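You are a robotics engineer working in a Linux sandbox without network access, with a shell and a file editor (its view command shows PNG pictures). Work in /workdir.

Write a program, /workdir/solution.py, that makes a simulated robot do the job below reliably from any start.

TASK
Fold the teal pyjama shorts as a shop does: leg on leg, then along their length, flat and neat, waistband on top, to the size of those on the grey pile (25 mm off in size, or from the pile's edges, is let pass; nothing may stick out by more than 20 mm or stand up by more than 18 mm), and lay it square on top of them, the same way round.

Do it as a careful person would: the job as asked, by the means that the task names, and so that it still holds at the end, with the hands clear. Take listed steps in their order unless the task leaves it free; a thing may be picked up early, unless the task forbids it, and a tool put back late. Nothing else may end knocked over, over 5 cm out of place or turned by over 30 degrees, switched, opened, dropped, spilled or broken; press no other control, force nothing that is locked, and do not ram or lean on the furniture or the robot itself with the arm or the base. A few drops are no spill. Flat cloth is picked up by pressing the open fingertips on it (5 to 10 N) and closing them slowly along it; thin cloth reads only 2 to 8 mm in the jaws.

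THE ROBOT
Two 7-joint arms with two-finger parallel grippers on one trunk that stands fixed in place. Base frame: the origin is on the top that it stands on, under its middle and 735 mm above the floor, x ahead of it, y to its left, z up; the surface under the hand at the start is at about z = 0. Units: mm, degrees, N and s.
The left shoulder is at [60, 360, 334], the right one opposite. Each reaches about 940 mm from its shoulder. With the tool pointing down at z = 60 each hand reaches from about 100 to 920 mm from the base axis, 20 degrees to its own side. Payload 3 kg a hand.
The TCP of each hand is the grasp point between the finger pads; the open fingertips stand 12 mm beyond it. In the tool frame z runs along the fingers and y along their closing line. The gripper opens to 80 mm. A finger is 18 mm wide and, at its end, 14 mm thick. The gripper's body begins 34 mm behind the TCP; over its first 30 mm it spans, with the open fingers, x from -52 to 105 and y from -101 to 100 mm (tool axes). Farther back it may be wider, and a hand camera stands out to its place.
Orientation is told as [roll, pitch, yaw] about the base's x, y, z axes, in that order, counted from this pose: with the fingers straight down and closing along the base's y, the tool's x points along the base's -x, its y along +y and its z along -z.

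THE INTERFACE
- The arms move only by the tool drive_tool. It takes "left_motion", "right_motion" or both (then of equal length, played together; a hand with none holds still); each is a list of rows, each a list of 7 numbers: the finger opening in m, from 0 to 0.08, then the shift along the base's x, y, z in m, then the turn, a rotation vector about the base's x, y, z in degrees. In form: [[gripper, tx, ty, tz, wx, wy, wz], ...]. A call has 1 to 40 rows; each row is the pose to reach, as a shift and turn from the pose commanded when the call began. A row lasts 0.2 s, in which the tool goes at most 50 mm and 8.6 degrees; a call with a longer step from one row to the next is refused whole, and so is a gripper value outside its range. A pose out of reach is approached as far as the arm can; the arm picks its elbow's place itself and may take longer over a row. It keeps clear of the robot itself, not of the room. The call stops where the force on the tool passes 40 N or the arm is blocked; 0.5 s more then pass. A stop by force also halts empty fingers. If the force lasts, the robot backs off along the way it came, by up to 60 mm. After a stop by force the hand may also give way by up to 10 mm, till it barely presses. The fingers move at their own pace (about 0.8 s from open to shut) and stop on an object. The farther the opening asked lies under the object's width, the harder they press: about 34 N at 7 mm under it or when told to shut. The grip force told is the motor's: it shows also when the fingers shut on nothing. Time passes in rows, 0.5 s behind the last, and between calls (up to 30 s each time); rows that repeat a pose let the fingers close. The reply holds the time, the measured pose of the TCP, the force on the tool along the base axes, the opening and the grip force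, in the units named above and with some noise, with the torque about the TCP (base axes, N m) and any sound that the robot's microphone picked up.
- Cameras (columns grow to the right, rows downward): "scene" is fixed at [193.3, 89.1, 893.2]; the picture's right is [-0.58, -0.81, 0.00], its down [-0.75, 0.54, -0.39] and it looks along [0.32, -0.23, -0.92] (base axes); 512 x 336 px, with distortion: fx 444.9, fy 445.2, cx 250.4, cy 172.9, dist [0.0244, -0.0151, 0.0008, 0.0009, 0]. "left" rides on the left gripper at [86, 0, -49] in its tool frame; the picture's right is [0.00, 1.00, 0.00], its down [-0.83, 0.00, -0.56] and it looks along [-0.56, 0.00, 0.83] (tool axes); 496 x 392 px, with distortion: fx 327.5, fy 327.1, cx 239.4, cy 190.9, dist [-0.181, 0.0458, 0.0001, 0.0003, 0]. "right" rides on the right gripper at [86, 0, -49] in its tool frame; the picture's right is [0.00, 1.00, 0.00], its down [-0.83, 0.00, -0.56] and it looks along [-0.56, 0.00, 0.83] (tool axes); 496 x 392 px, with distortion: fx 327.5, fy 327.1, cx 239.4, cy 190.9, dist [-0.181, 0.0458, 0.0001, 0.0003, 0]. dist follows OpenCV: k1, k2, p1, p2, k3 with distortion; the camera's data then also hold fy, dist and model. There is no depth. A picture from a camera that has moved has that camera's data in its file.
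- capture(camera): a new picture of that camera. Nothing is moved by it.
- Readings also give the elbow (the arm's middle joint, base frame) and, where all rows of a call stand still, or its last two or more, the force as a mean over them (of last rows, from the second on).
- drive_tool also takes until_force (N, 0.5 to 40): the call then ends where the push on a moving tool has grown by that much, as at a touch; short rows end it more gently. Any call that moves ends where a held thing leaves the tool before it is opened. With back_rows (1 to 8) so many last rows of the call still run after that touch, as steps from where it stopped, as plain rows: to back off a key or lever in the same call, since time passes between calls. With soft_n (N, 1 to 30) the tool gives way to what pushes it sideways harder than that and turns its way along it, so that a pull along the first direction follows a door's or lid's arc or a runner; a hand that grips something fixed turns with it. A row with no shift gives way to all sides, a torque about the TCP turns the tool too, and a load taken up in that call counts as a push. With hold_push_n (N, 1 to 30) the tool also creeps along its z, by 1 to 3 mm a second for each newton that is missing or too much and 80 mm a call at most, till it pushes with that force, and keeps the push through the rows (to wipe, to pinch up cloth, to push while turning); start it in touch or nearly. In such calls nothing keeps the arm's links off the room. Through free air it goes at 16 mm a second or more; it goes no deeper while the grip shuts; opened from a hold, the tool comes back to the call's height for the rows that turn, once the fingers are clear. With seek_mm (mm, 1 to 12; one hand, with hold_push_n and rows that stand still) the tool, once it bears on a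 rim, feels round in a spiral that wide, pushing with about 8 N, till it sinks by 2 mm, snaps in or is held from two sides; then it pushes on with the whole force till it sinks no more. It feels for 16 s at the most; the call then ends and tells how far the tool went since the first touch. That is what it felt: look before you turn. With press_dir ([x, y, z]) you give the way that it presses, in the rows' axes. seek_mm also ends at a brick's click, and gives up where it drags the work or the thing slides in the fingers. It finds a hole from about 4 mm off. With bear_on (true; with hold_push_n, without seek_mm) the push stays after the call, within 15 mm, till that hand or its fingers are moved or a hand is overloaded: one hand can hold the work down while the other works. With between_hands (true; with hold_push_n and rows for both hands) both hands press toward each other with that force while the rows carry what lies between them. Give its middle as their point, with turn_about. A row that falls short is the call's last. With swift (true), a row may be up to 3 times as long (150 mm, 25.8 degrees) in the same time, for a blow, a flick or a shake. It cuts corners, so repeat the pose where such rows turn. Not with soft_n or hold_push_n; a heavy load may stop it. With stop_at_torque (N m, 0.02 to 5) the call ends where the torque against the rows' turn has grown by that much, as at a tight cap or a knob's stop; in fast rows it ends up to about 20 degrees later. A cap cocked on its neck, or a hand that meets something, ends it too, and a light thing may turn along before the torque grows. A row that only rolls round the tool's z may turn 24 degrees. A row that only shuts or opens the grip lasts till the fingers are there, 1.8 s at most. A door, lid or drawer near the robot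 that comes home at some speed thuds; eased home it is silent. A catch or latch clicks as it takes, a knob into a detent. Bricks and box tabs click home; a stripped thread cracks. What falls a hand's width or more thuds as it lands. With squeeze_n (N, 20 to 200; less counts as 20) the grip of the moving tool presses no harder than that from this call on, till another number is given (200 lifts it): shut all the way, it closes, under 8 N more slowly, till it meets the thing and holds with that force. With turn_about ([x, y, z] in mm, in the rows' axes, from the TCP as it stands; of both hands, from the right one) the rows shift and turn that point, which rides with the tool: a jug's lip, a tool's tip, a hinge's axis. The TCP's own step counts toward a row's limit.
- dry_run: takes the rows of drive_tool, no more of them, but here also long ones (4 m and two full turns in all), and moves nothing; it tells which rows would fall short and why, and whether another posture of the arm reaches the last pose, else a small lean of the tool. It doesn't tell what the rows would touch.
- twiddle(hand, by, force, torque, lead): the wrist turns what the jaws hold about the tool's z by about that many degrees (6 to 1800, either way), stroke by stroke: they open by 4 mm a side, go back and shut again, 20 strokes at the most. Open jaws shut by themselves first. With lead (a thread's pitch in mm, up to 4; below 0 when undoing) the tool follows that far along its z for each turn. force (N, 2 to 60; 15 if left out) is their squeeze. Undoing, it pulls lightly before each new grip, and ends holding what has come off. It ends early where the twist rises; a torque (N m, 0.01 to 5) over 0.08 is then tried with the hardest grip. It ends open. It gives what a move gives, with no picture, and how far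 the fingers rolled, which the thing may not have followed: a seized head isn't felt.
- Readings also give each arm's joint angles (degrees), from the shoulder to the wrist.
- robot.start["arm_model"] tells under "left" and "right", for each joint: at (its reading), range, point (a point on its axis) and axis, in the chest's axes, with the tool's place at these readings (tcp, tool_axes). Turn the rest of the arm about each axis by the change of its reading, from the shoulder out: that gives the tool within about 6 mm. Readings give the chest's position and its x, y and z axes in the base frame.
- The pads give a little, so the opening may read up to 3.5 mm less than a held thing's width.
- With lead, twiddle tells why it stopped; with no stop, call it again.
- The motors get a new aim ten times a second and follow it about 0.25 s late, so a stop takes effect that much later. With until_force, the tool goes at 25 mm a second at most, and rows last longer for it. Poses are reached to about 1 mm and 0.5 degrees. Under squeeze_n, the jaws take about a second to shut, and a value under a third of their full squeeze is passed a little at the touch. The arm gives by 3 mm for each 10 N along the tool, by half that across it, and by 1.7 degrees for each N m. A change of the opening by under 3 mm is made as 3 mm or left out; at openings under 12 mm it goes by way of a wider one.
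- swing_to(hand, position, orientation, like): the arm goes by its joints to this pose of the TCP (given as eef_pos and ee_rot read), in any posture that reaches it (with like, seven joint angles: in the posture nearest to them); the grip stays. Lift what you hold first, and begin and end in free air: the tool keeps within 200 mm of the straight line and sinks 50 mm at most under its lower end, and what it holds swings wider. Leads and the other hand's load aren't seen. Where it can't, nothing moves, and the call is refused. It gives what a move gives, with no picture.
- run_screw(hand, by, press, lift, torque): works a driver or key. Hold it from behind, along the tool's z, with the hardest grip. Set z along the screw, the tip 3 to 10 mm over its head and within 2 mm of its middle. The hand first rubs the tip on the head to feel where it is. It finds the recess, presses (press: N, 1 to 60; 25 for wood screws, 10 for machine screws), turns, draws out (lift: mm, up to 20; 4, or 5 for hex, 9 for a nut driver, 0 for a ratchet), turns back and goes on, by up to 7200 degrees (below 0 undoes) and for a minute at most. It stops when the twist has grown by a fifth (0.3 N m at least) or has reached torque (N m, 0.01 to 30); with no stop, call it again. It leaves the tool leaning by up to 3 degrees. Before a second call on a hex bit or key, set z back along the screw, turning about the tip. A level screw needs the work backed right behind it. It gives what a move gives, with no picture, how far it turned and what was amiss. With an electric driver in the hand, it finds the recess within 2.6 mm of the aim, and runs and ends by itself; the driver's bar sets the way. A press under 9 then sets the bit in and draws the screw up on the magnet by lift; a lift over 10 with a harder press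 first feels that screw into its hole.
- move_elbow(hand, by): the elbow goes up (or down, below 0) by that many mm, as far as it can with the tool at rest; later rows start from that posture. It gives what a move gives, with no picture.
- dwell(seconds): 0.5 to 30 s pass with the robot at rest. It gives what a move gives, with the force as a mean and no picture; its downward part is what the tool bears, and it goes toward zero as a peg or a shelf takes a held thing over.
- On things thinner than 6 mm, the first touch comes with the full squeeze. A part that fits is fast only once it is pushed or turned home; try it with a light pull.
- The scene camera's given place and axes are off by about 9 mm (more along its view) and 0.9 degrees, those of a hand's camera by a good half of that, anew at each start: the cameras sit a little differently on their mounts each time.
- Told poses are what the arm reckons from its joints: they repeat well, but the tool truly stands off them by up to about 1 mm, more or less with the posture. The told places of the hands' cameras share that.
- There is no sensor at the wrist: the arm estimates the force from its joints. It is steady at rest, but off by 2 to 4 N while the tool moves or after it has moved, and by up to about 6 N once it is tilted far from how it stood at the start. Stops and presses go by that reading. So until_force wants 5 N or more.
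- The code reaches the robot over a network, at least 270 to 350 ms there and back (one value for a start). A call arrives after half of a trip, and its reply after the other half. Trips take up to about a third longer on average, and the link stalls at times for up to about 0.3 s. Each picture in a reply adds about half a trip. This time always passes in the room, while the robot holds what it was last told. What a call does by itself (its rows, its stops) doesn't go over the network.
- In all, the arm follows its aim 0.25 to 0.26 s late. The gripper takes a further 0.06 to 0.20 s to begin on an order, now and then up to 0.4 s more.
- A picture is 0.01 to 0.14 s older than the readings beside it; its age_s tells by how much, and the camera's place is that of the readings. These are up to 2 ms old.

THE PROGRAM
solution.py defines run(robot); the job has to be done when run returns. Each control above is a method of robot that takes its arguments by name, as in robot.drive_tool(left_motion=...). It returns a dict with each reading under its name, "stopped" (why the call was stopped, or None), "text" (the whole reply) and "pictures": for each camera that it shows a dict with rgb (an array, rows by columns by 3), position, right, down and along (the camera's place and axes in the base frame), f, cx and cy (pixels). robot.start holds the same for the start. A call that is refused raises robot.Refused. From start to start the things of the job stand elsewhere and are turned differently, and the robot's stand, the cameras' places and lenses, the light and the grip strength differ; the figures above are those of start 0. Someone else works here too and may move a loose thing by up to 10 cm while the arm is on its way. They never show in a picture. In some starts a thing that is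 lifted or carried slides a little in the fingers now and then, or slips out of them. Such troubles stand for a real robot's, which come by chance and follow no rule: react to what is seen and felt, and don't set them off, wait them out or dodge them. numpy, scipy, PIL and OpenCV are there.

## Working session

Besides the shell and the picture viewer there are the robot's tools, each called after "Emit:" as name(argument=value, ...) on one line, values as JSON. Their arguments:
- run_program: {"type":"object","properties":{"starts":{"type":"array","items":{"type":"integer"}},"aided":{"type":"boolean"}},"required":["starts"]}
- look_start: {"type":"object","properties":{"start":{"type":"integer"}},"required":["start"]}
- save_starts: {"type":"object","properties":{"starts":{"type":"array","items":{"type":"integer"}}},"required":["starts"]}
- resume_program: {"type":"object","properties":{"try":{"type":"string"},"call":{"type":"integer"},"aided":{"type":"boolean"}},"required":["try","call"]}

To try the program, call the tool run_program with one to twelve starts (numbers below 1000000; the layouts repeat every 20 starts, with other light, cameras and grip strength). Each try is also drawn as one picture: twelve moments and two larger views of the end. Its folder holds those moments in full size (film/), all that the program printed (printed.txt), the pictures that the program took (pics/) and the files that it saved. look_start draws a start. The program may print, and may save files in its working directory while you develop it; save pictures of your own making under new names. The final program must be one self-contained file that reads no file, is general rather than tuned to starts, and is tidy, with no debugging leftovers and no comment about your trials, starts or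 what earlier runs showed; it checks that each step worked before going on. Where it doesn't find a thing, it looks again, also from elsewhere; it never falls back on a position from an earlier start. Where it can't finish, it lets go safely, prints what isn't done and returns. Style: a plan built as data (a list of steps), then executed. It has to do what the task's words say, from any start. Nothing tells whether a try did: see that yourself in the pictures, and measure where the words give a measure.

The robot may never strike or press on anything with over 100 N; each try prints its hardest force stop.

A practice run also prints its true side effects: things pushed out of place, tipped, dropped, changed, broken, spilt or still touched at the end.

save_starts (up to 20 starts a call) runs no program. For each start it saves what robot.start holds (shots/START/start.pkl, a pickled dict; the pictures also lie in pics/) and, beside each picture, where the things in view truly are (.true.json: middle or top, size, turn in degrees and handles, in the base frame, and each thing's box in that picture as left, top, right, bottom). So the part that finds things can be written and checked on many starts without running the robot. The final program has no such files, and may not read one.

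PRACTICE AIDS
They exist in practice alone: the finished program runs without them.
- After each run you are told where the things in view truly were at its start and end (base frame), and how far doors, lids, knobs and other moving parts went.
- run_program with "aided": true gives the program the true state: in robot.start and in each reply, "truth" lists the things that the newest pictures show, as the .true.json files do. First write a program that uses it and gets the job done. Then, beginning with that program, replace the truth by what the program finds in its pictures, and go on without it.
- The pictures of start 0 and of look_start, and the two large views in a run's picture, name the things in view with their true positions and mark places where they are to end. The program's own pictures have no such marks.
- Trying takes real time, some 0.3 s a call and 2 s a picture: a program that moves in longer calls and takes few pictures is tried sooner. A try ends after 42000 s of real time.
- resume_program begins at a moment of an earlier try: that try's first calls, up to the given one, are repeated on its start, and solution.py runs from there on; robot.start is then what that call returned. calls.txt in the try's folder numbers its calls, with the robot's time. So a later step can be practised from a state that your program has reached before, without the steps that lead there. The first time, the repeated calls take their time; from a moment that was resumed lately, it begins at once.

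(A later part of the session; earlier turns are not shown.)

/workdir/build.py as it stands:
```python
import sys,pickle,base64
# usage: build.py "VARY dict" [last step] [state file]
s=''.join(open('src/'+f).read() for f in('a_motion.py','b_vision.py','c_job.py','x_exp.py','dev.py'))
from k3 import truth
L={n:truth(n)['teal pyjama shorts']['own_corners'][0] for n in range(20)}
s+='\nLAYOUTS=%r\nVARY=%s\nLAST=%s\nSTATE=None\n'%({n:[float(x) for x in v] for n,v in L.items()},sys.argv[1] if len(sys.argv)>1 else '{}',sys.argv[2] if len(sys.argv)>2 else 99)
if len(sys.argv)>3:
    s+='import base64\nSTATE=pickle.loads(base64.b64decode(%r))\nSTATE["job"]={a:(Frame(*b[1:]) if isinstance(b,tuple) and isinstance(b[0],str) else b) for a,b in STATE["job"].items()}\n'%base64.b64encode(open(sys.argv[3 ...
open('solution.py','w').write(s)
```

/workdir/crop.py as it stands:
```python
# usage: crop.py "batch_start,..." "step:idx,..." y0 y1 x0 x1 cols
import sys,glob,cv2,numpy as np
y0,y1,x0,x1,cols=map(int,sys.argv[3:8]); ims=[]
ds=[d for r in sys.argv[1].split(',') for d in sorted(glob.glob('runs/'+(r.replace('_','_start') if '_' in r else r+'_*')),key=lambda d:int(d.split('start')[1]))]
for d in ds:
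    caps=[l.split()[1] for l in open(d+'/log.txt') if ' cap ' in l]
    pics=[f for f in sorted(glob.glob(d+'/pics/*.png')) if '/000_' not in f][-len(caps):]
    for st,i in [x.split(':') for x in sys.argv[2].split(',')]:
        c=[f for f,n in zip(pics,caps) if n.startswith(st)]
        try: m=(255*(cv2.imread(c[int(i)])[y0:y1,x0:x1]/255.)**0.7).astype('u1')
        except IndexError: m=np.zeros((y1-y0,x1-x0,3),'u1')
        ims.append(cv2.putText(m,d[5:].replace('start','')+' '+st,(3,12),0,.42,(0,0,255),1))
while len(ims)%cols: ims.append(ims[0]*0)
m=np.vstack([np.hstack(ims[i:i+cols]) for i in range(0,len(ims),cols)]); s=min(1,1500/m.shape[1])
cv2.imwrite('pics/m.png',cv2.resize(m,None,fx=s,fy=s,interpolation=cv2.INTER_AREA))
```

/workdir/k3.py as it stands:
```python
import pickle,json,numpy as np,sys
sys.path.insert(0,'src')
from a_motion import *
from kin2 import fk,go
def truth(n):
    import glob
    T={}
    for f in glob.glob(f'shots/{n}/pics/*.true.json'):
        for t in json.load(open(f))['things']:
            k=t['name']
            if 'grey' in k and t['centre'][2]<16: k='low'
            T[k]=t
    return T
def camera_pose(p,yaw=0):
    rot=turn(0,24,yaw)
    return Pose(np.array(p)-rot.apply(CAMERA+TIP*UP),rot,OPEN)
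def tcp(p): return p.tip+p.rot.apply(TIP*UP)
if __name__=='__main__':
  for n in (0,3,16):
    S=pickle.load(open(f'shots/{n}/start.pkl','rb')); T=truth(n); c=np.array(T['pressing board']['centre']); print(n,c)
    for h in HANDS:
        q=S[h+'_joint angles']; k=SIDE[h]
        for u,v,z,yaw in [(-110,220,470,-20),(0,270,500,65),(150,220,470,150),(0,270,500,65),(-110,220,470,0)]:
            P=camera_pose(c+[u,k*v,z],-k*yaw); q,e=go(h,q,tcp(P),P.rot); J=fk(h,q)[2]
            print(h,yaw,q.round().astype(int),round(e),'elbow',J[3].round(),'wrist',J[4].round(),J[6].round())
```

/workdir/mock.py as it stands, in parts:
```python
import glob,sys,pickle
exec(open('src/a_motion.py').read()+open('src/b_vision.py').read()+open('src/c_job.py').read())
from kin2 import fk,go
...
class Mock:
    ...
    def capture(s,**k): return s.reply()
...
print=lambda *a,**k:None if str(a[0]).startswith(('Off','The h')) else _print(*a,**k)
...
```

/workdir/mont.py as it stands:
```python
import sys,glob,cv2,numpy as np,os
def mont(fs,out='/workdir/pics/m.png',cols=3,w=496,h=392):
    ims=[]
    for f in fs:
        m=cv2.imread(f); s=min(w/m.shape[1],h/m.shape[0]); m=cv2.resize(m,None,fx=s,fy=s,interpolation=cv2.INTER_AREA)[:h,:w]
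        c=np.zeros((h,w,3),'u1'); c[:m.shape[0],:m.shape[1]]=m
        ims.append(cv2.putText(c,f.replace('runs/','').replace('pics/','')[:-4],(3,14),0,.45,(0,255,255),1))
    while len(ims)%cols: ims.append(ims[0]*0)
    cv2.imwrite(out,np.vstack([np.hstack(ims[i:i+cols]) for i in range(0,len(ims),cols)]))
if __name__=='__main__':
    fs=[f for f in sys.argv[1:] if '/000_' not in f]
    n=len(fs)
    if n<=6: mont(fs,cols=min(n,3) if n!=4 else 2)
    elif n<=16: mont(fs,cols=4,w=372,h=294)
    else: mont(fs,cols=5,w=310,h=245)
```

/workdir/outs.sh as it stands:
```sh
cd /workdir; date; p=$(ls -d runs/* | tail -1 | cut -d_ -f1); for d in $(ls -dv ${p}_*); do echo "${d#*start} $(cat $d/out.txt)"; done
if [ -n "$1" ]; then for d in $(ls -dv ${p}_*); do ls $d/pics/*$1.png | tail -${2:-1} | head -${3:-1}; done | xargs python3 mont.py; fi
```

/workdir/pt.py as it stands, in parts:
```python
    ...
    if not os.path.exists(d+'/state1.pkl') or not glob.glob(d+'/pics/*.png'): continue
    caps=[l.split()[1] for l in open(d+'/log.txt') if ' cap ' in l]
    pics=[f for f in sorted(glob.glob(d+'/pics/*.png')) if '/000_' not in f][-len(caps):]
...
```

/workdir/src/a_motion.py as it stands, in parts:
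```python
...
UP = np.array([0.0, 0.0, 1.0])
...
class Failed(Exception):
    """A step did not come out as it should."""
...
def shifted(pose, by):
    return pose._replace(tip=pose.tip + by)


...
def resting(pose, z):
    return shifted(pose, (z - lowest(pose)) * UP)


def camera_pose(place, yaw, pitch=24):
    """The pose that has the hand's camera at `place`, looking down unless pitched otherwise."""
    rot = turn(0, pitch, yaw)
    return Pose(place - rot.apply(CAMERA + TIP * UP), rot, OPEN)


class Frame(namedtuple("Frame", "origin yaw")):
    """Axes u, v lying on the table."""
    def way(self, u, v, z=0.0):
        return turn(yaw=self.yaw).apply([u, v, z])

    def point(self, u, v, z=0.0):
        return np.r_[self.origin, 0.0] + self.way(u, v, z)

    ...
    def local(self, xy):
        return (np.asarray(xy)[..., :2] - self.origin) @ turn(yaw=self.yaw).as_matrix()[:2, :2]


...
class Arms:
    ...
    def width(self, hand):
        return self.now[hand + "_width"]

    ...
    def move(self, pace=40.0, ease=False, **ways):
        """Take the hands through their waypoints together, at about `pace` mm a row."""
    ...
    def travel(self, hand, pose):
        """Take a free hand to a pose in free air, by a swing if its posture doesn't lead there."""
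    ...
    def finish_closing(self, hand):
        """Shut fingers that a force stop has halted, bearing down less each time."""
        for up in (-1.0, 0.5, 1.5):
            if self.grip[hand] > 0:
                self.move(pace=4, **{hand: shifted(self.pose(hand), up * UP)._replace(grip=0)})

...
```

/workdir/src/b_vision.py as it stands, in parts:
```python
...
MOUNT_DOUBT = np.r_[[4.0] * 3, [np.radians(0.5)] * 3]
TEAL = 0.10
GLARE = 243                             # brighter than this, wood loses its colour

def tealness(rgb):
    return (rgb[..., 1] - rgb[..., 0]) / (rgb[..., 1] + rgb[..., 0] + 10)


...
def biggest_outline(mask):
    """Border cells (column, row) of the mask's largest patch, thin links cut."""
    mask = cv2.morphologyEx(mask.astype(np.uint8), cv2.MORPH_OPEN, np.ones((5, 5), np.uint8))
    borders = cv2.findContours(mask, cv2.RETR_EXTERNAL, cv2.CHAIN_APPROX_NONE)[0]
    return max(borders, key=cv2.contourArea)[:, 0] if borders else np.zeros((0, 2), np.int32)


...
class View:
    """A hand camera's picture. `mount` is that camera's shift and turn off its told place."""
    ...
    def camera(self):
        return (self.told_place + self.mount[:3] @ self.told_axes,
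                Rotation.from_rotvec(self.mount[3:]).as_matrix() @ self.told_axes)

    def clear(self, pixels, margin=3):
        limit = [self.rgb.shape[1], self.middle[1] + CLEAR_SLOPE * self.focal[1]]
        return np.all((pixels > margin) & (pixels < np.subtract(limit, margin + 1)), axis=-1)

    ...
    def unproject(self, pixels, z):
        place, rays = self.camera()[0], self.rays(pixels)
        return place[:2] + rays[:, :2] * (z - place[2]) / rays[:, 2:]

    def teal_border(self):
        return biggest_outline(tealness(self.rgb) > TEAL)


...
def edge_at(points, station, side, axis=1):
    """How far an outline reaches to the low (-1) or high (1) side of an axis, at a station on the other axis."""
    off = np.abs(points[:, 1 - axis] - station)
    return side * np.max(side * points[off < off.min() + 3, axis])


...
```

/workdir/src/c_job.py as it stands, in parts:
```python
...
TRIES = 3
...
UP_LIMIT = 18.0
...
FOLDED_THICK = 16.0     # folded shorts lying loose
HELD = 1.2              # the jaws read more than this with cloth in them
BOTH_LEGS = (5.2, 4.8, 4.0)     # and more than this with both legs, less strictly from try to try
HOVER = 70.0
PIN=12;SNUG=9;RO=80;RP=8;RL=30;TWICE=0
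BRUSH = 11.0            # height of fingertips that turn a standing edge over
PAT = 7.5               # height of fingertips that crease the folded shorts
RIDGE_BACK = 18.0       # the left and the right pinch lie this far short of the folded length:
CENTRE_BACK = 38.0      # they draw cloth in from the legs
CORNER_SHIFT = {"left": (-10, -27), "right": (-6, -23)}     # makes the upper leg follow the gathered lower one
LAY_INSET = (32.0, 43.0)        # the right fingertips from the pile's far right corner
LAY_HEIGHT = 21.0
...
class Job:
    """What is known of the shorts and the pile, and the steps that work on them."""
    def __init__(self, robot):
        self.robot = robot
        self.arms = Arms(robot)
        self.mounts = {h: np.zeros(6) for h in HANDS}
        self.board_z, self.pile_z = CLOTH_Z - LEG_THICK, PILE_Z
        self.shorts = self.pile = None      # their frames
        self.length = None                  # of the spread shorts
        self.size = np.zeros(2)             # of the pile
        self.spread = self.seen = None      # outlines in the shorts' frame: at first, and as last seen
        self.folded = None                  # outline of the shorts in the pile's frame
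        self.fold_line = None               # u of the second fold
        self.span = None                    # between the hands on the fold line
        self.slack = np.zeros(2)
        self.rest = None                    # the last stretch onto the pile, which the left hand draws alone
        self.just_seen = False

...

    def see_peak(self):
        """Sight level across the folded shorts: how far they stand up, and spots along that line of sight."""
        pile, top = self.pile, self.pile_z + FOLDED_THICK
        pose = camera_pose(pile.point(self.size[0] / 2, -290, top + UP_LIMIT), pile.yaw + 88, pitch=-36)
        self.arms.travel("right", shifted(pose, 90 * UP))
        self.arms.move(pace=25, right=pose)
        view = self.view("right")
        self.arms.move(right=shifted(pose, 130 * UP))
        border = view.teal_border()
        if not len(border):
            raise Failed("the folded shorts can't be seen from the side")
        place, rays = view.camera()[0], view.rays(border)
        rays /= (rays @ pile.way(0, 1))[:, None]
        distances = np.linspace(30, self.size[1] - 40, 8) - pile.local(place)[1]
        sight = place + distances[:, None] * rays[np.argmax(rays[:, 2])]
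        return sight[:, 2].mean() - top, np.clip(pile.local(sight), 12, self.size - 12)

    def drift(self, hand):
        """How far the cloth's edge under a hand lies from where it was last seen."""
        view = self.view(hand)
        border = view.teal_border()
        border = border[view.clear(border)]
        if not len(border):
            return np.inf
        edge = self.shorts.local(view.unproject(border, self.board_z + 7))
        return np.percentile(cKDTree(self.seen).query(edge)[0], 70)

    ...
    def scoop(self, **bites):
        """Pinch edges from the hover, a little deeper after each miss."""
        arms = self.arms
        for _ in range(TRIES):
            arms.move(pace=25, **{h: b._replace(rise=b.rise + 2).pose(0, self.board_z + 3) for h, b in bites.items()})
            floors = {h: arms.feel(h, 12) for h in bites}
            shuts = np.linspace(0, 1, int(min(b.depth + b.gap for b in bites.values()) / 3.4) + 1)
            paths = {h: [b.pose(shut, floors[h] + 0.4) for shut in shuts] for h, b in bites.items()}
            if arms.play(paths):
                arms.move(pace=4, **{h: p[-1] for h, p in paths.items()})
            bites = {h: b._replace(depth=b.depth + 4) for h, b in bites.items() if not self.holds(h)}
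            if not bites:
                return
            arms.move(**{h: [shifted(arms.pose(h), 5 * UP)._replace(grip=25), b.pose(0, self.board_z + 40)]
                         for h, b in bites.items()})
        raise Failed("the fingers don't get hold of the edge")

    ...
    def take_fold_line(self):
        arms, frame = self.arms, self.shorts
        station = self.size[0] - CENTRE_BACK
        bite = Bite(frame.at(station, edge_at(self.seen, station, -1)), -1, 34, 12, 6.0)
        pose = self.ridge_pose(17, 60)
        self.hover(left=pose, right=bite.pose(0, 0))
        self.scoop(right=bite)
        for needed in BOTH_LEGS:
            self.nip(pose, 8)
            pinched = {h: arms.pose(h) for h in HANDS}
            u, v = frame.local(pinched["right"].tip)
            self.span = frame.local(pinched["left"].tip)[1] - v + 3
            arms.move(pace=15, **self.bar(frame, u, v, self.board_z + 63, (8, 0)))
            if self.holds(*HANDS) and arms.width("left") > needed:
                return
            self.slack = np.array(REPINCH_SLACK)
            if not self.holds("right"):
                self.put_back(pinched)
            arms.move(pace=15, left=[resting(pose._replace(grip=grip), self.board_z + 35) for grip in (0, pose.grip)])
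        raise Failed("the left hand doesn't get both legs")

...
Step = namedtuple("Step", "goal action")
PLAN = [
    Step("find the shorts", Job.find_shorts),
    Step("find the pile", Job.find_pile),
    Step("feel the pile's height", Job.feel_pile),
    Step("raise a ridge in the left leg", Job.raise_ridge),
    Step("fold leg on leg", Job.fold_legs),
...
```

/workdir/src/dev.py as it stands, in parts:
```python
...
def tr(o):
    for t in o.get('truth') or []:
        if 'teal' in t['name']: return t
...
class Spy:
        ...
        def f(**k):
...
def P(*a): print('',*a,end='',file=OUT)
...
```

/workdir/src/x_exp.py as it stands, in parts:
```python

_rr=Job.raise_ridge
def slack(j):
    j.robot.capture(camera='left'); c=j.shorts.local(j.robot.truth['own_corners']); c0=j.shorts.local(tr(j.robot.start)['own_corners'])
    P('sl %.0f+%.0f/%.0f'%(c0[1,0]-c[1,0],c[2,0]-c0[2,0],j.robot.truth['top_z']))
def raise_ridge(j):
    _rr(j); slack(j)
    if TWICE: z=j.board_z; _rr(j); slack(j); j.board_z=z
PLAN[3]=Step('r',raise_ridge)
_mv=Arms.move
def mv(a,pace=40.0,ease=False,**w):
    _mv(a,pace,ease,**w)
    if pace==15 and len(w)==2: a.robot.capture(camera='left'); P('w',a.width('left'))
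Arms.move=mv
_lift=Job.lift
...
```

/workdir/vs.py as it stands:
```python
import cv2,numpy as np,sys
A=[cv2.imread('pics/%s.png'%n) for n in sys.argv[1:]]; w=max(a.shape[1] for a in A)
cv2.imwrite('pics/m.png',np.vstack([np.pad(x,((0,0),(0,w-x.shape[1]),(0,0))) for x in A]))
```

View /workdir/pics/m.png

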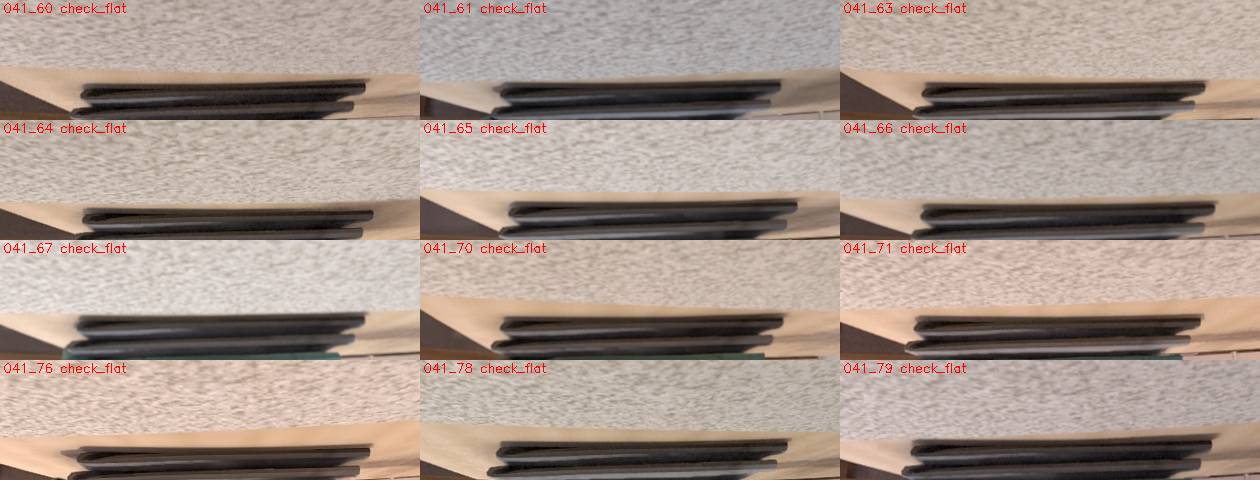

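```bash
cd /workdir && cat > side.sh <<'E'
cd /workdir; python3 crop.py $1 "${2:-check_flat:-1}" 250 320 30 410 ${3:-3}; python3 -c "
import cv2;m=cv2.imread('pics/m.png');cv2.imwrite('pics/m.png',cv2.resize(m,None,fx=1.3,fy=1.6,interpolation=cv2.INTER_CUBIC))"
E
sed -i 's/\[y0:y1,x0:x1\]\/255.)\*\*0.7).astype(.u1.)/[y0:y1,x0:x1][::F,::F]\/255.)**0.7).astype("u1").copy()/; s/^y0,y1/import os; F=int(os.environ.get("F",1)); y0,y1/' crop.py; sed -i 's/python3 crop/F=-1 python3 crop/' side.sh; sh side.sh 041
```

```text
(no output)
```

View /workdir/pics/m.png

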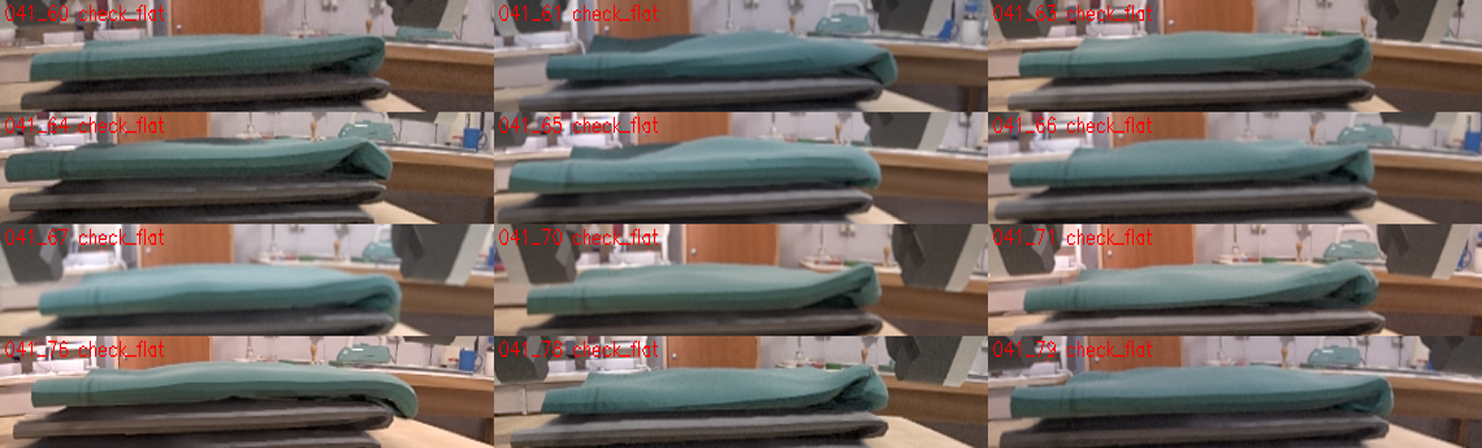

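```bash
cd /workdir && cat > ld.py <<'E'
import sys,glob,os,pickle,json
exec(open('src/a_motion.py').read()+open('src/b_vision.py').read())
def load(f):
    d=json.load(open(f[:-4]+'.json')); d=d.get('camera',d) if isinstance(d.get('camera'),dict) else d
    d['rgb']=cv2.imread(f)[...,::-1]; return d
def runs(p): return sorted(glob.glob(f'runs/{p}*'),key=lambda d:int(d.split('start')[1]))
def job(d):
    J=pickle.load(open(max(glob.glob(d+'/state*.pkl'),key=lambda f:int(f.split('state')[1][:-4])),'rb'))['job']
    return {a:(Frame(*b[1:]) if isinstance(b,tuple) and isinstance(b[0],str) else b) for a,b in J.items()}
def views(d,step):
    caps=[l.split()[1] for l in open(d+'/log.txt') if ' cap ' in l]; J=job(d)
    pics=[f for f in sorted(glob.glob(d+'/pics/*.png')) if '/000_' not in f][-len(caps):]
    return [View(load(f),J['mounts']['left' if 'left' in f else 'right']) for f,s in zip(pics,caps) if s.startswith(step)]
E
python3 - <<'E'
exec(open('ld.py').read())
for d in runs('041'):
    J=job(d); v=views(d,'check_flat')[-1]; pile=J['pile']; t=tealness(v.rgb); o=[]
    b=v.teal_border(); m=cv2.fillPoly(np.zeros(t.shape,'u1'),[b],1)>0; med=np.median(t[m])
    for th in (0.10,0.6*med,0.7*med,0.8*med):
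        border=biggest_outline(t>th)
        place, rays = v.camera()[0], v.rays(border); rays /= (rays @ pile.way(0, 1))[:, None]
        dist = np.linspace(30, J['size'][1] - 40, 8) - pile.local(place)[1]
        sight = place + dist[:, None] * rays[np.argmax(rays[:, 2])]; o.append('%.0f(%.0f)'%(sight[:,2].mean(),sight[0,2]))
    tz=[l for l in open(d+'/log.txt') if 'check_flat cap' in l][-1].split()[-1]
    # wedge
    w=[]
    for vv in views(d,'take')[2:]+views(d,'lift'):
        b=vv.teal_border(); e=J['shorts'].local(vv.unproject(b[vv.clear(b)],J['board_z'])); u=J['shorts'].local(vv.told_place)[0]
        w.append(round(edge_at(J['spread'],J['fold_line'],1)-e[np.abs(e[:,0]-u)<50][:,1].min()))
    print(d[-2:],'med %.2f'%med,*o,'true',tz,'wedge',w)
E
```

```text
60 med 0.17 56(59) 56(59) 55(58) 55(58) true 57.0 wedge [37, 95]
61 med 0.18 59(60) 59(60) 57(59) 50(54) true 60.0 wedge [44, 111]
63 med 0.16 55(58) 57(59) 54(57) 54(57) true 58.0 wedge [44, 105]
64 med 0.16 67(66) 67(66) 56(57) 54(56) true 57.0 wedge [40, 41, 102]
65 med 0.18 59(61) 58(60) 50(54) 49(53) true 61.0 wedge [47, 112]
66 med 0.17 54(56) 54(56) 52(55) 51(54) true 57.0 wedge [37, 103]
67 med 0.19 52(56) 48(53) 48(53) 46(52) true 54.0 wedge [43, 104]Traceback (most recent call last):
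  File "<stdin>", line 15, in <module>
    return umr_minimum(a, axis, None, out, keepdims, initial, where)
ValueError: zero-size array to reduction operation minimum which has no identity
```

```bash
cd /workdir && python3 - <<'E'
s=open('src/c_job.py').read()
def rep(a,b):
    global s
    assert s.count(a)==1,a
    s=s.replace(a,b)
a=s.index("    def see_peak"); b=s.index("    def drift")
s=s[:a]+'''    def sight_peak(self, view):
        """The line of sight over the highest place of the folded shorts, as points across them."""
        border = view.teal_border()
        if not len(border):
            raise Failed("the folded shorts can't be seen from the side")
        place, rays = view.camera()[0], view.rays(border)
        rays /= (rays @ self.pile.way(0, 1))[:, None]
        distances = np.linspace(30, self.size[1] - 40, 8) - self.pile.local(place)[1]
        return place + distances[:, None] * rays[np.argmax(rays[:, 2])]

    def see_peak(self):
        """How far the folded shorts stand up, and where. Of two level views the lower reading counts,
        since something teal far behind them may join their outline in one."""
        pile, top = self.pile, self.pile_z + FOLDED_THICK
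        poses = [camera_pose(pile.point(self.size[0] / 2 + u, -290, top + UP_LIMIT), pile.yaw + 88, pitch=-36)
                 for u in (-20, 60)]
        self.arms.travel("right", shifted(poses[0], 90 * UP))
        sights = []
        for pose in poses:
            self.arms.move(pace=25, right=pose)
            sights.append(self.sight_peak(self.view("right")))
        self.arms.move(right=shifted(poses[0], 130 * UP))
        sight = min(sights, key=lambda points: points[:, 2].mean())
        return sight[:, 2].mean() - top, np.clip(pile.local(sight), 12, self.size - 12)

    def both_legs_up(self):
        """With both legs lifted, the left camera sees bare board far in under the side seam."""
        view = self.view("left")
        border = biggest_outline(tealness(view.rgb) < BARE)
        bare = self.shorts.local(view.unproject(border[view.clear(border)], self.board_z))
        under = np.abs(bare[:, 0] - self.shorts.local(view.told_place)[0]) < 50
        return np.any(bare[under, 1] < edge_at(self.spread, self.fold_line, 1) - 55)

'''+s[b:]
rep("for needed in BOTH_LEGS:","for _ in range(TRIES):")
rep("self.board_z + 63, (8, 0)))","self.board_z + 110, (8, 0)))")
rep('''arms.width("left") > needed''','''self.both_legs_up()''')
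rep('''BOTH_LEGS = (5.2, 4.8, 4.0)     # and more than this with both legs, less strictly from try to try
''','')
rep("RO=80;RP=8;RL=30","RO=78;RP=6;RL=45")
rep('{"left": (-10, -27), "right": (-6, -23)}','{"left": (-10, -14), "right": (-6, -17)}')
rep("RIDGE_BACK = 18.0","RIDGE_BACK = 22.0"); rep("CENTRE_BACK = 38.0","CENTRE_BACK = 41.0"); rep("LAY_INSET = (32.0, 43.0)","LAY_INSET = (35.0, 44.0)")
rep('''            arms.move(pace=15, left=[resting(pose._replace(grip=grip), self.board_z + 35) for grip in (0, pose.grip)])
''','''            arms.move(pace=16, left=resting(pose._replace(grip=0), self.board_z + 30), right=shifted(pinched["right"], 30 * UP))
            arms.move(pace=15, left=resting(pose, self.board_z + 30))
''')
open('src/c_job.py','w').write(s)
s=open('src/b_vision.py').read()
rep("TEAL = 0.10\n","TEAL = 0.10                             # tealness over this is surely the shorts,\nBARE = 0.03                             # and under this surely not\n")
open('src/b_vision.py','w').write(s)
s=open('src/a_motion.py').read()
rep('''"""Shut fingers that a force stop has halted, bearing down less each time."""
        for up in (-1.0, 0.5, 1.5):''','''"""Shut the fingers, bearing down less each time that a force stop halts them."""
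        for up in (0.0, 0.5, 1.5):''')
open('src/a_motion.py','w').write(s)
open('src/x_exp.py','w').write('''
_rr=Job.raise_ridge
def slack(j):
    j.robot.capture(camera='left'); c=j.shorts.local(j.robot.truth['own_corners']); c0=j.shorts.local(tr(j.robot.start)['own_corners'])
    P('sl %.0f+%.0f/%.0f'%(c0[1,0]-c[1,0],c[2,0]-c0[2,0],j.robot.truth['top_z']))
def raise_ridge(j):
    if RL==0: j.fold_line=j.size[0]-RIDGE_BACK; j.board_z=7.2; return
    _rr(j); slack(j)
PLAN[3]=Step('r',raise_ridge)
_b=Job.both_legs_up
def bl(j): o=_b(j); P('up' if o else 'DOWN'); return o
Job.both_legs_up=bl
''')
exec(open('ld.py').read())
for d in runs('041'):
    J=job(d); w=[]
    for vv in views(d,'take')[2:]+views(d,'lift'):
        b=biggest_outline(tealness(vv.rgb)<BARE); e=J['shorts'].local(vv.unproject(b[vv.clear(b)],J['board_z'])); u=J['shorts'].local(vv.told_place)[0]
        w.append(round(edge_at(J['spread'],J['fold_line'],1)-e[np.abs(e[:,0]-u)<50][:,1].min()))
    print(d[-2:],w,end=' ')
E
python3 build.py "{2:dict(RL=0),9:dict(RL=0)}"; python3 mock.py "[0,5,10,16]" | grep -vE "\| l err [01] .*" | tail
```

```text
60 [37, 95] 61 [45, 111] 63 [44, 106] 64 [40, 39, 102] 65 [38, 107] 66 [37, 103] 67 [43, 104] 70 [35, 98] 71 [42, 105] 76 [37, 100] 78 [40, 101] 79 [39, 100] Traceback (most recent call last):
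  File "/workdir/mock.py", line 65, in <module>
    try: st.action(j)
         ~~~~~~~~~^^^
  File "<string>", line 758, in take_fold_line
  File "<string>", line 497, in both_legs_up
AttributeError: 'FV' object has no attribute 'rgb'
```

```bash
cd /workdir && sed -n '40,75p' mock.py
```

```text
def poly(F,pts):
    P=np.array([F.point(*p)[:2] for p in pts]); return np.concatenate([np.linspace(a,b,int(np.linalg.norm(a-b))+1) for a,b in zip(P,np.roll(P,-1,0))])
side=[(0,196),(45,198),(150,255),(250,283),(300,288),(310,300),(481,317),(481,35),(290,12),(287,0)]
class Pt:
    def __init__(s,o): s.outline=o; s.found=s.whole=True; s.area=cv2.contourArea(o.astype('f4'))
class FV:
    def __init__(s,j): s.j=j
    def teal_border(s): return np.zeros((5,2))
    def clear(s,b): return np.ones(5,bool)
    def unproject(s,b,z): return np.array([s.j.shorts.point(*p)[:2] for p in s.j.seen[:5]])
    def camera(s): return s.j.pile.point(140,-290,65),0
    def rays(s,b): return np.array([s.j.pile.way(.3,1,-.03)])
_print=print
print=lambda *a,**k:None if str(a[0]).startswith(('Off','The h')) else _print(*a,**k)
ALL={}; OUT=open('mock.txt','w')
for n in eval(sys.argv[1]):
    T=truth(n); F=Frame(np.array(T['teal pyjama shorts']['neck'][:2]),T['pressing board']['yaw']-90.)
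    if 'folded grey shorts' not in T: continue
    g=T['folded grey shorts']; G=Frame(np.array(g['centre'][:2]),g['yaw']-90.); G=G._replace(origin=G.point(-139,-158)[:2])
    fo=poly(G,[(0,0),(278,0),(278,285),(75,315),(75,215),(45,198),(0,198)])
    r=Mock(n); j=Job(r); Job.view=lambda s,h:FV(j); I=str; calibrate=lambda *a:None
    teal_patch=lambda v,z:Pt(poly(F,side+[(a,-b) for a,b in side[::-1]]) if z==11 else poly(F,side+[(0,0)]) if z<20 else fo); grey_patch=lambda v,z:Pt(fo)
    print('\n',n,end='',file=OUT)
    for k,st in enumerate(PLAN):
        r.log=[]
        try: st.action(j)
        except Failed as e: print(n,e,r.why,r.q); break
        ALL.setdefault((k,st.action.__name__),[]).extend(r.log)
for (k,name),log in ALL.items():
    o=''
    for h in HANDS:
        L=[l for l in log if l[0]==h]
        if L:
            Q=np.array([l[1] for l in L]); rg=np.array([[-164,164],[-99,99],[-164,164],[6,174],[-164,164],[-33,179],[-209,119]]); m=np.minimum(Q-rg[:,0],rg[:,1]-Q).min(0)
            o+=' | %s err %.0f ey %.0f lim j%d %.0f j6 %.0f'%(h[0],max(l[2] for l in L),max(SIDE[h]*l[3][3,1] for l in L),m.argmin()+1,m.min(),Q[:,5].min())
    print('%-14s'%name,o)
```

```bash
cd /workdir && sed -i 's/Job.view=lambda s,h:FV(j);/Job.view=lambda s,h:FV(j); Job.both_legs_up=lambda s:True;/' mock.py && python3 mock.py "range(20)" | cut -c1-110
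```

```text
find_shorts     | l err 0 ey 363 lim j4 38 j6 55 | r err 0 ey 391 lim j4 24 j6 48
find_pile       | l err 0 ey 380 lim j4 46 j6 59
feel_pile       | l err 0 ey 412 lim j4 17 j6 10
raise_ridge     | l err 0 ey 386 lim j4 15 j6 6 | r err 0 ey 382 lim j4 39 j6 30
fold_legs       | l err 84 ey 398 lim j4 0 j6 -10 | r err 629 ey 378 lim j2 0 j6 -1
smooth_seam     | l err 0 ey 564 lim j4 1 j6 8 | r err 0 ey 353 lim j3 18 j6 8
check_half      | l err 0 ey 618 lim j2 2 j6 34 | r err 0 ey 380 lim j3 31 j6 40
find_pile       | l err 0 ey 631 lim j2 13 j6 83
take_fold_line  | l err 0 ey 658 lim j2 0 j6 8 | r err 0 ey 377 lim j4 24 j6 1
lift            | l err 0 ey 657 lim j2 1 j6 23 | r err 0 ey 383 lim j4 24 j6 22
lay             | l err 0 ey 687 lim j2 0 j6 50 | r err 0 ey 383 lim j7 1 j6 -10
draw_home       | l err 3 ey 659 lim j2 9 j6 71 | r err 0 ey 506 lim j2 11 j6 -17
check_laid      | l err 0 ey 623 lim j2 21 j6 92
pat_edges       | l err 1 ey 686 lim j2 0 j6 4
check_flat      | l err 0 ey 659 lim j4 1 j6 26 | r err 0 ey 555 lim j3 17 j6 -12
check_square    | l err 0 ey 668 lim j4 8 j6 50
```

Emit:
run_program(starts=[82,89,88,92,93,94,95,97,84,90,91,86], aided=true)

```text
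start 82: the program ran to its end; ended at 214 s after 109 calls; force stops 0; side effects: none; picture: runs/042_start82/film.png
truly, at the start (base frame, mm): teal pyjama shorts middle [444.0, -61.0, 10.0], its own corners (two of the hem, then the upper outer ends) [[706.0, -359.0, 13.0], [656.0, 274.0, 13.0], [188.0, 118.0, 14.0], [219.0, -274.0, 18.0]], the middle of its top edge [203.0, -80.0, 9.0], 100% lying open; pressing board middle [442.0, -61.0, 4.0], turned 94.0 degrees; folded grey shorts middle [494.0, 517.0, 24.0], turned 98.0 degrees; folded grey shorts middle [501.0, 514.0, 8.0], turned 95.0 degrees
truly, at the end (base frame, mm): teal pyjama shorts middle [428.0, 88.0, 19.0], its own corners (two of the hem, then the upper outer ends) [[448.0, 285.0, 7.0], [656.0, 260.0, 11.0], [203.0, 102.0, 13.0], [274.0, 166.0, 18.0]], the middle of its top edge [243.0, -28.0, 31.0], 46% lying open; pressing board middle [442.0, -61.0, 4.0], turned 94.0 degrees; folded grey shorts middle [494.0, 517.0, 24.0], turned 98.0 degrees; folded grey shorts middle [501.0, 514.0, 8.0], turned 95.0 degrees

start 89: the program ran to its end; ended at 204 s after 101 calls; force stops 0; side effects: none; picture: runs/042_start89/film.png
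truly, at the start (base frame, mm): teal pyjama shorts middle [437.0, -50.0, 10.0], its own corners (two of the hem, then the upper outer ends) [[679.0, -364.0, 13.0], [671.0, 270.0, 13.0], [193.0, 146.0, 14.0], [199.0, -248.0, 18.0]], the middle of its top edge [195.0, -53.0, 9.0], 100% lying open; folded grey shorts middle [502.0, 503.0, 24.0], turned 98.0 degrees; folded grey shorts middle [508.0, 500.0, 8.0], turned 96.0 degrees; pressing board middle [435.0, -50.0, 4.0], turned 91.0 degrees
truly, at the end (base frame, mm): teal pyjama shorts middle [432.0, 104.0, 19.0], its own corners (two of the hem, then the upper outer ends) [[455.0, 287.0, 11.0], [666.0, 250.0, 11.0], [209.0, 127.0, 12.0], [274.0, 194.0, 19.0]], the middle of its top edge [237.0, 3.0, 30.0], 46% lying open; pressing board middle [435.0, -50.0, 4.0], turned 91.0 degrees; folded grey shorts middle [502.0, 503.0, 24.0], turned 98.0 degrees; folded grey shorts middle [508.0, 500.0, 8.0], turned 96.0 degrees

start 88: the program ran to its end; ended at 379 s after 217 calls; force stops 0; side effects: none; picture: runs/042_start88/film.png
truly, at the start (base frame, mm): teal pyjama shorts middle [431.0, -106.0, 10.0], its own corners (two of the hem, then the upper outer ends) [[663.0, -428.0, 13.0], [676.0, 206.0, 13.0], [194.0, 97.0, 14.0], [187.0, -296.0, 18.0]], the middle of its top edge [190.0, -102.0, 9.0], 100% lying open; pressing board middle [430.0, -106.0, 4.0], turned 89.0 degrees; folded grey shorts middle [518.0, 451.0, 24.0], turned 89.0 degrees; folded grey shorts middle [526.0, 450.0, 8.0], turned 86.0 degrees
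truly, at the end (base frame, mm): teal pyjama shorts middle [555.0, 451.0, 41.0], its own corners (two of the hem, then the upper outer ends) [[550.0, 598.0, 13.0], [490.0, 603.0, 36.0], [417.0, 514.0, 34.0], [413.0, 529.0, 55.0]], the middle of its top edge [389.0, 338.0, 46.0], 32% lying open; pressing board middle [430.0, -106.0, 4.0], turned 89.0 degrees; folded grey shorts middle [518.0, 451.0, 24.0], turned 89.0 degrees; folded grey shorts middle [526.0, 450.0, 8.0], turned 86.0 degrees
The highest place stands up by 12 mm.
Off the pile's near, right, far and left edge: 6, 18, 28, 16 mm. Off its length and width: 22, -2 mm.

start 92: the program ran to its end; ended at 219 s after 116 calls; force stops 0; side effects: none; picture: runs/042_start92/film.png
truly, at the start (base frame, mm): teal pyjama shorts middle [452.0, -59.0, 10.0], its own corners (two of the hem, then the upper outer ends) [[688.0, -378.0, 13.0], [692.0, 256.0, 13.0], [212.0, 141.0, 14.0], [210.0, -252.0, 18.0]], the middle of its top edge [210.0, -58.0, 9.0], 100% lying open; pressing board middle [450.0, -59.0, 4.0], turned 90.0 degrees; folded grey shorts middle [509.0, 495.0, 24.0], turned 97.0 degrees; folded grey shorts middle [515.0, 493.0, 8.0], turned 95.0 degrees
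truly, at the end (base frame, mm): teal pyjama shorts middle [444.0, 108.0, 22.0], its own corners (two of the hem, then the upper outer ends) [[471.0, 283.0, 9.0], [445.0, 273.0, 9.0], [284.0, 159.0, 9.0], [298.0, 180.0, 17.0]], the middle of its top edge [267.0, -10.0, 31.0], 30% lying open; pressing board middle [450.0, -59.0, 4.0], turned 90.0 degrees; folded grey shorts middle [509.0, 495.0, 24.0], turned 97.0 degrees; folded grey shorts middle [515.0, 493.0, 8.0], turned 95.0 degrees

start 93: the program ran to its end; ended at 320 s after 184 calls; force stops 0; side effects: none; picture: runs/042_start93/film.png
truly, at the start (base frame, mm): teal pyjama shorts middle [444.0, -90.0, 10.0], its own corners (two of the hem, then the upper outer ends) [[706.0, -388.0, 13.0], [658.0, 245.0, 13.0], [189.0, 90.0, 14.0], [219.0, -302.0, 18.0]], the middle of its top edge [203.0, -108.0, 9.0], 100% lying open; pressing board middle [443.0, -90.0, 4.0], turned 94.0 degrees; folded grey shorts middle [458.0, 459.0, 24.0], turned 95.0 degrees; folded grey shorts middle [465.0, 458.0, 8.0], turned 93.0 degrees
truly, at the end (base frame, mm): teal pyjama shorts middle [482.0, 450.0, 41.0], its own corners (two of the hem, then the upper outer ends) [[398.0, 603.0, 34.0], [377.0, 595.0, 45.0], [327.0, 490.0, 35.0], [328.0, 489.0, 48.0]], the middle of its top edge [348.0, 295.0, 40.0], 31% lying open; pressing board middle [443.0, -90.0, 4.0], turned 94.0 degrees; folded grey shorts middle [458.0, 459.0, 24.0], turned 95.0 degrees; folded grey shorts middle [465.0, 458.0, 8.0], turned 93.0 degrees
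The highest place stands up by 5 mm.
Off the pile's near, right, far and left edge: 6, 8, 12, 1 mm. Off its length and width: 6, -7 mm.

start 94: the program ran to its end; ended at 338 s after 194 calls; force stops 0; side effects: none; picture: runs/042_start94/film.png
truly, at the start (base frame, mm): teal pyjama shorts middle [443.0, -54.0, 10.0], its own corners (two of the hem, then the upper outer ends) [[661.0, -386.0, 13.0], [700.0, 248.0, 13.0], [214.0, 159.0, 14.0], [190.0, -234.0, 18.0]], the middle of its top edge [201.0, -39.0, 9.0], 100% lying open; pressing board middle [441.0, -54.0, 4.0], turned 86.0 degrees; folded grey shorts middle [532.0, 526.0, 24.0], turned 92.0 degrees; folded grey shorts middle [540.0, 527.0, 8.0], turned 90.0 degrees
truly, at the end (base frame, mm): teal pyjama shorts middle [549.0, 513.0, 40.0], its own corners (two of the hem, then the upper outer ends) [[473.0, 698.0, 24.0], [447.0, 661.0, 29.0], [408.0, 545.0, 34.0], [400.0, 555.0, 49.0]], the middle of its top edge [426.0, 362.0, 44.0], 33% lying open; pressing board middle [441.0, -54.0, 4.0], turned 86.0 degrees; folded grey shorts middle [533.0, 526.0, 24.0], turned 92.0 degrees; folded grey shorts middle [540.0, 527.0, 8.0], turned 90.0 degrees
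The highest place stands up by 5 mm.
Off the pile's near, right, far and left edge: 2, -3, 4, 18 mm. Off its length and width: 2, 21 mm.

start 95: the program ran to its end; ended at 328 s after 193 calls; force stops 1, the hardest at 40 N; side effects: none; picture: runs/042_start95/film.png
truly, at the start (base frame, mm): teal pyjama shorts middle [424.0, -37.0, 10.0], its own corners (two of the hem, then the upper outer ends) [[662.0, -354.0, 13.0], [662.0, 280.0, 13.0], [182.0, 161.0, 14.0], [183.0, -232.0, 18.0]], the middle of its top edge [182.0, -37.0, 9.0], 100% lying open; pressing board middle [422.0, -37.0, 4.0], turned 90.0 degrees; folded grey shorts middle [483.0, 513.0, 24.0], turned 94.0 degrees; folded grey shorts middle [490.0, 513.0, 8.0], turned 92.0 degrees
truly, at the end (base frame, mm): teal pyjama shorts middle [498.0, 499.0, 40.0], its own corners (two of the hem, then the upper outer ends) [[414.0, 650.0, 34.0], [391.0, 645.0, 32.0], [356.0, 537.0, 34.0], [347.0, 539.0, 50.0]], the middle of its top edge [374.0, 345.0, 44.0], 32% lying open; pressing board middle [422.0, -37.0, 4.0], turned 90.0 degrees; folded grey shorts middle [483.0, 513.0, 24.0], turned 94.0 degrees; folded grey shorts middle [490.0, 513.0, 8.0], turned 92.0 degrees
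The highest place stands up by 6 mm.
Off the pile's near, right, far and left edge: 2, 1, 5, 2 mm. Off its length and width: 3, 1 mm.

start 97: the program ran to its end; ended at 322 s after 188 calls; force stops 0; side effects: none; picture: runs/042_start97/film.png
truly, at the start (base frame, mm): teal pyjama shorts middle [453.0, -67.0, 10.0], its own corners (two of the hem, then the upper outer ends) [[672.0, -398.0, 13.0], [708.0, 236.0, 13.0], [223.0, 145.0, 14.0], [201.0, -248.0, 18.0]], the middle of its top edge [211.0, -54.0, 9.0], 100% lying open; pressing board middle [451.0, -67.0, 4.0], turned 87.0 degrees; folded grey shorts middle [490.0, 498.0, 24.0], turned 100.0 degrees; folded grey shorts middle [496.0, 494.0, 8.0], turned 97.0 degrees
truly, at the end (base frame, mm): teal pyjama shorts middle [506.0, 489.0, 41.0], its own corners (two of the hem, then the upper outer ends) [[416.0, 629.0, 33.0], [411.0, 646.0, 39.0], [349.0, 504.0, 34.0], [351.0, 520.0, 46.0]], the middle of its top edge [389.0, 327.0, 45.0], 32% lying open; pressing board middle [451.0, -67.0, 4.0], turned 87.0 degrees; folded grey shorts middle [490.0, 498.0, 24.0], turned 100.0 degrees; folded grey shorts middle [496.0, 494.0, 8.0], turned 97.0 degrees
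The highest place stands up by 11 mm.
Off the pile's near, right, far and left edge: 2, 6, 0, 4 mm. Off its length and width: -1, -2 mm.

start 84: the program ran to its end; ended at 318 s after 184 calls; force stops 1, the hardest at 40 N; side effects: none; picture: runs/042_start84/film.png
truly, at the start (base frame, mm): teal pyjama shorts middle [428.0, -50.0, 10.0], its own corners (two of the hem, then the upper outer ends) [[658.0, -372.0, 13.0], [673.0, 262.0, 13.0], [191.0, 154.0, 14.0], [182.0, -239.0, 18.0]], the middle of its top edge [186.0, -44.0, 9.0], 100% lying open; pressing board middle [426.0, -50.0, 4.0], turned 89.0 degrees; folded grey shorts middle [517.0, 492.0, 24.0], turned 89.0 degrees; folded grey shorts middle [526.0, 491.0, 8.0], turned 86.0 degrees
truly, at the end (base frame, mm): teal pyjama shorts middle [526.0, 483.0, 40.0], its own corners (two of the hem, then the upper outer ends) [[470.0, 655.0, 30.0], [448.0, 658.0, 28.0], [395.0, 544.0, 34.0], [383.0, 537.0, 48.0]], the middle of its top edge [383.0, 345.0, 37.0], 32% lying open; pressing board middle [426.0, -50.0, 4.0], turned 89.0 degrees; folded grey shorts middle [517.0, 492.0, 24.0], turned 89.0 degrees; folded grey shorts middle [526.0, 491.0, 8.0], turned 86.0 degrees
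The highest place stands up by 0 mm.
Off the pile's near, right, far and left edge: -2, 8, -1, 14 mm. Off its length and width: 1, 6 mm.

start 90: the program ran to its end; ended at 317 s after 189 calls; force stops 0; side effects: none; picture: runs/042_start90/film.png
truly, at the start (base frame, mm): teal pyjama shorts middle [469.0, -49.0, 10.0], its own corners (two of the hem, then the upper outer ends) [[707.0, -367.0, 13.0], [708.0, 268.0, 13.0], [228.0, 150.0, 14.0], [228.0, -243.0, 18.0]], the middle of its top edge [227.0, -48.0, 9.0], 100% lying open; folded grey shorts middle [504.0, 504.0, 24.0], turned 101.0 degrees; pressing board middle [467.0, -49.0, 4.0], turned 90.0 degrees; folded grey shorts middle [510.0, 500.0, 8.0], turned 98.0 degrees
truly, at the end (base frame, mm): teal pyjama shorts middle [519.0, 494.0, 41.0], its own corners (two of the hem, then the upper outer ends) [[427.0, 656.0, 28.0], [412.0, 649.0, 37.0], [373.0, 520.0, 35.0], [370.0, 512.0, 51.0]], the middle of its top edge [412.0, 327.0, 38.0], 32% lying open; pressing board middle [467.0, -49.0, 4.0], turned 90.0 degrees; folded grey shorts middle [504.0, 504.0, 24.0], turned 101.0 degrees; folded grey shorts middle [510.0, 500.0, 8.0], turned 98.0 degrees
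The highest place stands up by 8 mm.
Off the pile's near, right, far and left edge: 3, 6, 1, 16 mm. Off its length and width: -2, 11 mm.

start 91: the program ran to its end; ended at 330 s after 186 calls; force stops 0; side effects: none; picture: runs/042_start91/film.png
truly, at the start (base frame, mm): teal pyjama shorts middle [463.0, -47.0, 10.0], its own corners (two of the hem, then the upper outer ends) [[711.0, -357.0, 13.0], [691.0, 277.0, 13.0], [215.0, 144.0, 14.0], [228.0, -250.0, 18.0]], the middle of its top edge [221.0, -55.0, 9.0], 100% lying open; pressing board middle [461.0, -47.0, 4.0], turned 92.0 degrees; folded grey shorts middle [517.0, 510.0, 24.0], turned 87.0 degrees; folded grey shorts middle [525.0, 507.0, 8.0], turned 84.0 degrees
truly, at the end (base frame, mm): teal pyjama shorts middle [530.0, 498.0, 41.0], its own corners (two of the hem, then the upper outer ends) [[485.0, 685.0, 32.0], [458.0, 665.0, 36.0], [397.0, 558.0, 34.0], [388.0, 556.0, 51.0]], the middle of its top edge [383.0, 361.0, 40.0], 33% lying open; pressing board middle [461.0, -47.0, 4.0], turned 92.0 degrees; folded grey shorts middle [517.0, 510.0, 24.0], turned 87.0 degrees; folded grey shorts middle [525.0, 507.0, 8.0], turned 84.0 degrees
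The highest place stands up by -1 mm.
Off the pile's near, right, far and left edge: 2, 4, 2, 20 mm. Off its length and width: 1, 16 mm.

start 86: the program ran to its end; ended at 314 s after 186 calls; force stops 0; side effects: none; picture: runs/042_start86/film.png
truly, at the start (base frame, mm): teal pyjama shorts middle [462.0, -20.0, 10.0], its own corners (two of the hem, then the upper outer ends) [[700.0, -337.0, 13.0], [700.0, 297.0, 13.0], [220.0, 178.0, 14.0], [221.0, -215.0, 18.0]], the middle of its top edge [220.0, -20.0, 9.0], 100% lying open; pressing board middle [460.0, -20.0, 4.0], turned 90.0 degrees; folded grey shorts middle [496.0, 523.0, 24.0], turned 89.0 degrees; folded grey shorts middle [504.0, 523.0, 8.0], turned 87.0 degrees
truly, at the end (base frame, mm): teal pyjama shorts middle [511.0, 509.0, 40.0], its own corners (two of the hem, then the upper outer ends) [[445.0, 693.0, 34.0], [428.0, 674.0, 41.0], [371.0, 557.0, 34.0], [362.0, 562.0, 46.0]], the middle of its top edge [375.0, 365.0, 44.0], 32% lying open; pressing board middle [460.0, -20.0, 4.0], turned 90.0 degrees; folded grey shorts middle [496.0, 523.0, 24.0], turned 89.0 degrees; folded grey shorts middle [504.0, 523.0, 8.0], turned 87.0 degrees
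The highest place stands up by 7 mm.
Off the pile's near, right, far and left edge: 2, -1, 3, 15 mm. Off its length and width: 1, 15 mm.
```

```bash
cd /workdir && bash outs.sh; cat > two.sh <<'E'
cd /workdir; Z=0.62 python3 top.py check_half 0; cp pics/m.png pics/m1.png; Z=0.64 python3 top.py check_ -1;  python3 vs.py m1 m
E
sh two.sh
```

```text
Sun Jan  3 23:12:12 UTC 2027
82 {'RL': 0} sc 8.2 2.6 half 69 457,332 480,318 -0,201 -11,189 a0.50
  sc 4.3 nip 10.6 DOWN nip 5.0 DOWN nip 5.6 DOWN take 106 60.4 4.0 EXC take_fold_line 106 Failed("the left hand doesn't get both legs") [947, 850, 765]
84  nip 7.7 sl 25+18/36 sc 2.6 4.6 half 76 460,330 447,323 16,210 -11,186 a0.48
  sc 9.9  STOP 89 take_fold_line 3 (right hand): the force on the tool nip 5.7 up take 94 5.5 9.9 D16 peak 48 u245/54 box -2,8 275,323 c 84,319 61,322 13,206 1,198 n 9,6
86  nip 2.9 sl 27+17/40 sc 8.3 2.2 half 76 454,343 447,324 17,207 -11,192 a0.49
  sc 5.8 nip 7.6 up take 94 6.8 4.0 D32 peak 54 u258/58 box 2,-1 279,328 c 83,328 66,309 12,190 3,195 n 22,-2
88  nip 3.9 sl 27+16/37 sc 2.8 7.0 half 78 453,348 446,323 15,207 -8,199 a0.50
  sc 3.9 nip 7.8 DOWN nip 8.4 up take 104 7.8 3.6 D0 peak 60 u256/63 peak 59 u251/62 box 6,18 304,326 c 165,307 105,310 35,219 30,234 n 13,42 EXC check_square 216 Failed("the shorts don't match the pile's edges") [947, 850, 844]
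89 {'RL': 0} sc 7.3 2.0 half 62 460,331 477,317 -2,199 -6,201 a0.51
  sc 4.5 nip 4.2 DOWN nip 6.7 DOWN nip 5.6 DOWN take 98 60.2 4.5 EXC take_fold_line 98 Failed("the left hand doesn't get both legs") [947, 850, 765]
90  nip 3.6 sl 25+18/38 sc 2.5 6.0 half 76 457,333 450,324 17,209 -8,190 a0.49
  sc 8.0 nip 7.2 up take 94 6.5 7.5 D56 peak 55 u239/57 box 3,6 279,330 c 89,324 73,320 12,200 7,193 n 15,3
91  nip 3.7 sl 24+19/37 sc 2.4 3.7 half 76 452,343 447,323 17,208 -5,193 a0.49
  sc 8.8 nip 5.4 up take 94 5.4 8.8 D32 peak 47 u215/58 box 2,4 279,332 c 91,332 65,310 12,199 3,196 n 13,2
92  nip 7.4 sl 42+11/36 sc 7.9 2.3 half 77 450,350 433,327 10,204 -10,196 a0.50
  sc 4.9 nip 10.4 DOWN nip 9.9 DOWN nip 12.6 DOWN take 113 60.3 3.8 EXC take_fold_line 113 Failed("the left hand doesn't get both legs") [947, 850, 765]
93  nip 3.2 sl 39+17/34 sc 8.5 1.8 half 78 460,323 440,324 15,207 -9,188 a0.48
  hv14 sc 3.7 nip 7.6 up take 96 6.7 3.7 D0 peak 53 u257/58 box 6,8 289,313 c 89,308 68,302 9,202 10,200 n 14,6
94  nip 7.2 sl 27+16/36 sc 2.8 2.4 half 80 452,359 448,323 16,209 -6,199 a0.51
  sc 6.4 nip 6.0 up take 98 5.6 3.6 D64 peak 53 u85/53 box 2,-3 280,331 c 84,333 57,297 15,182 7,192 n 27,-1
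95  nip 2.7 sl 26+19/36 sc 2.5 4.5 half 81 451,343 446,323 16,209 -10,193 a0.49
   STOP 93 take_fold_line 13 (right hand): the force on the too sc 7.3 nip 10.9 up take 101 6.3 3.9 D32 peak 53 u255/56 box 2,1 280,310 c 77,300 54,297 12,191 3,194 n 18,-1
97  nip 2.9 sl 39+7/40 sc 8.8 2.3 half 77 454,341 432,329 5,203 -11,197 a0.48
  sc 8.3 nip 8.5 up take 95 7.4 4.0 D40 peak 58 u253/59 box 2,6 277,315 c 86,301 84,318 -0,188 4,204 n 10,7
```

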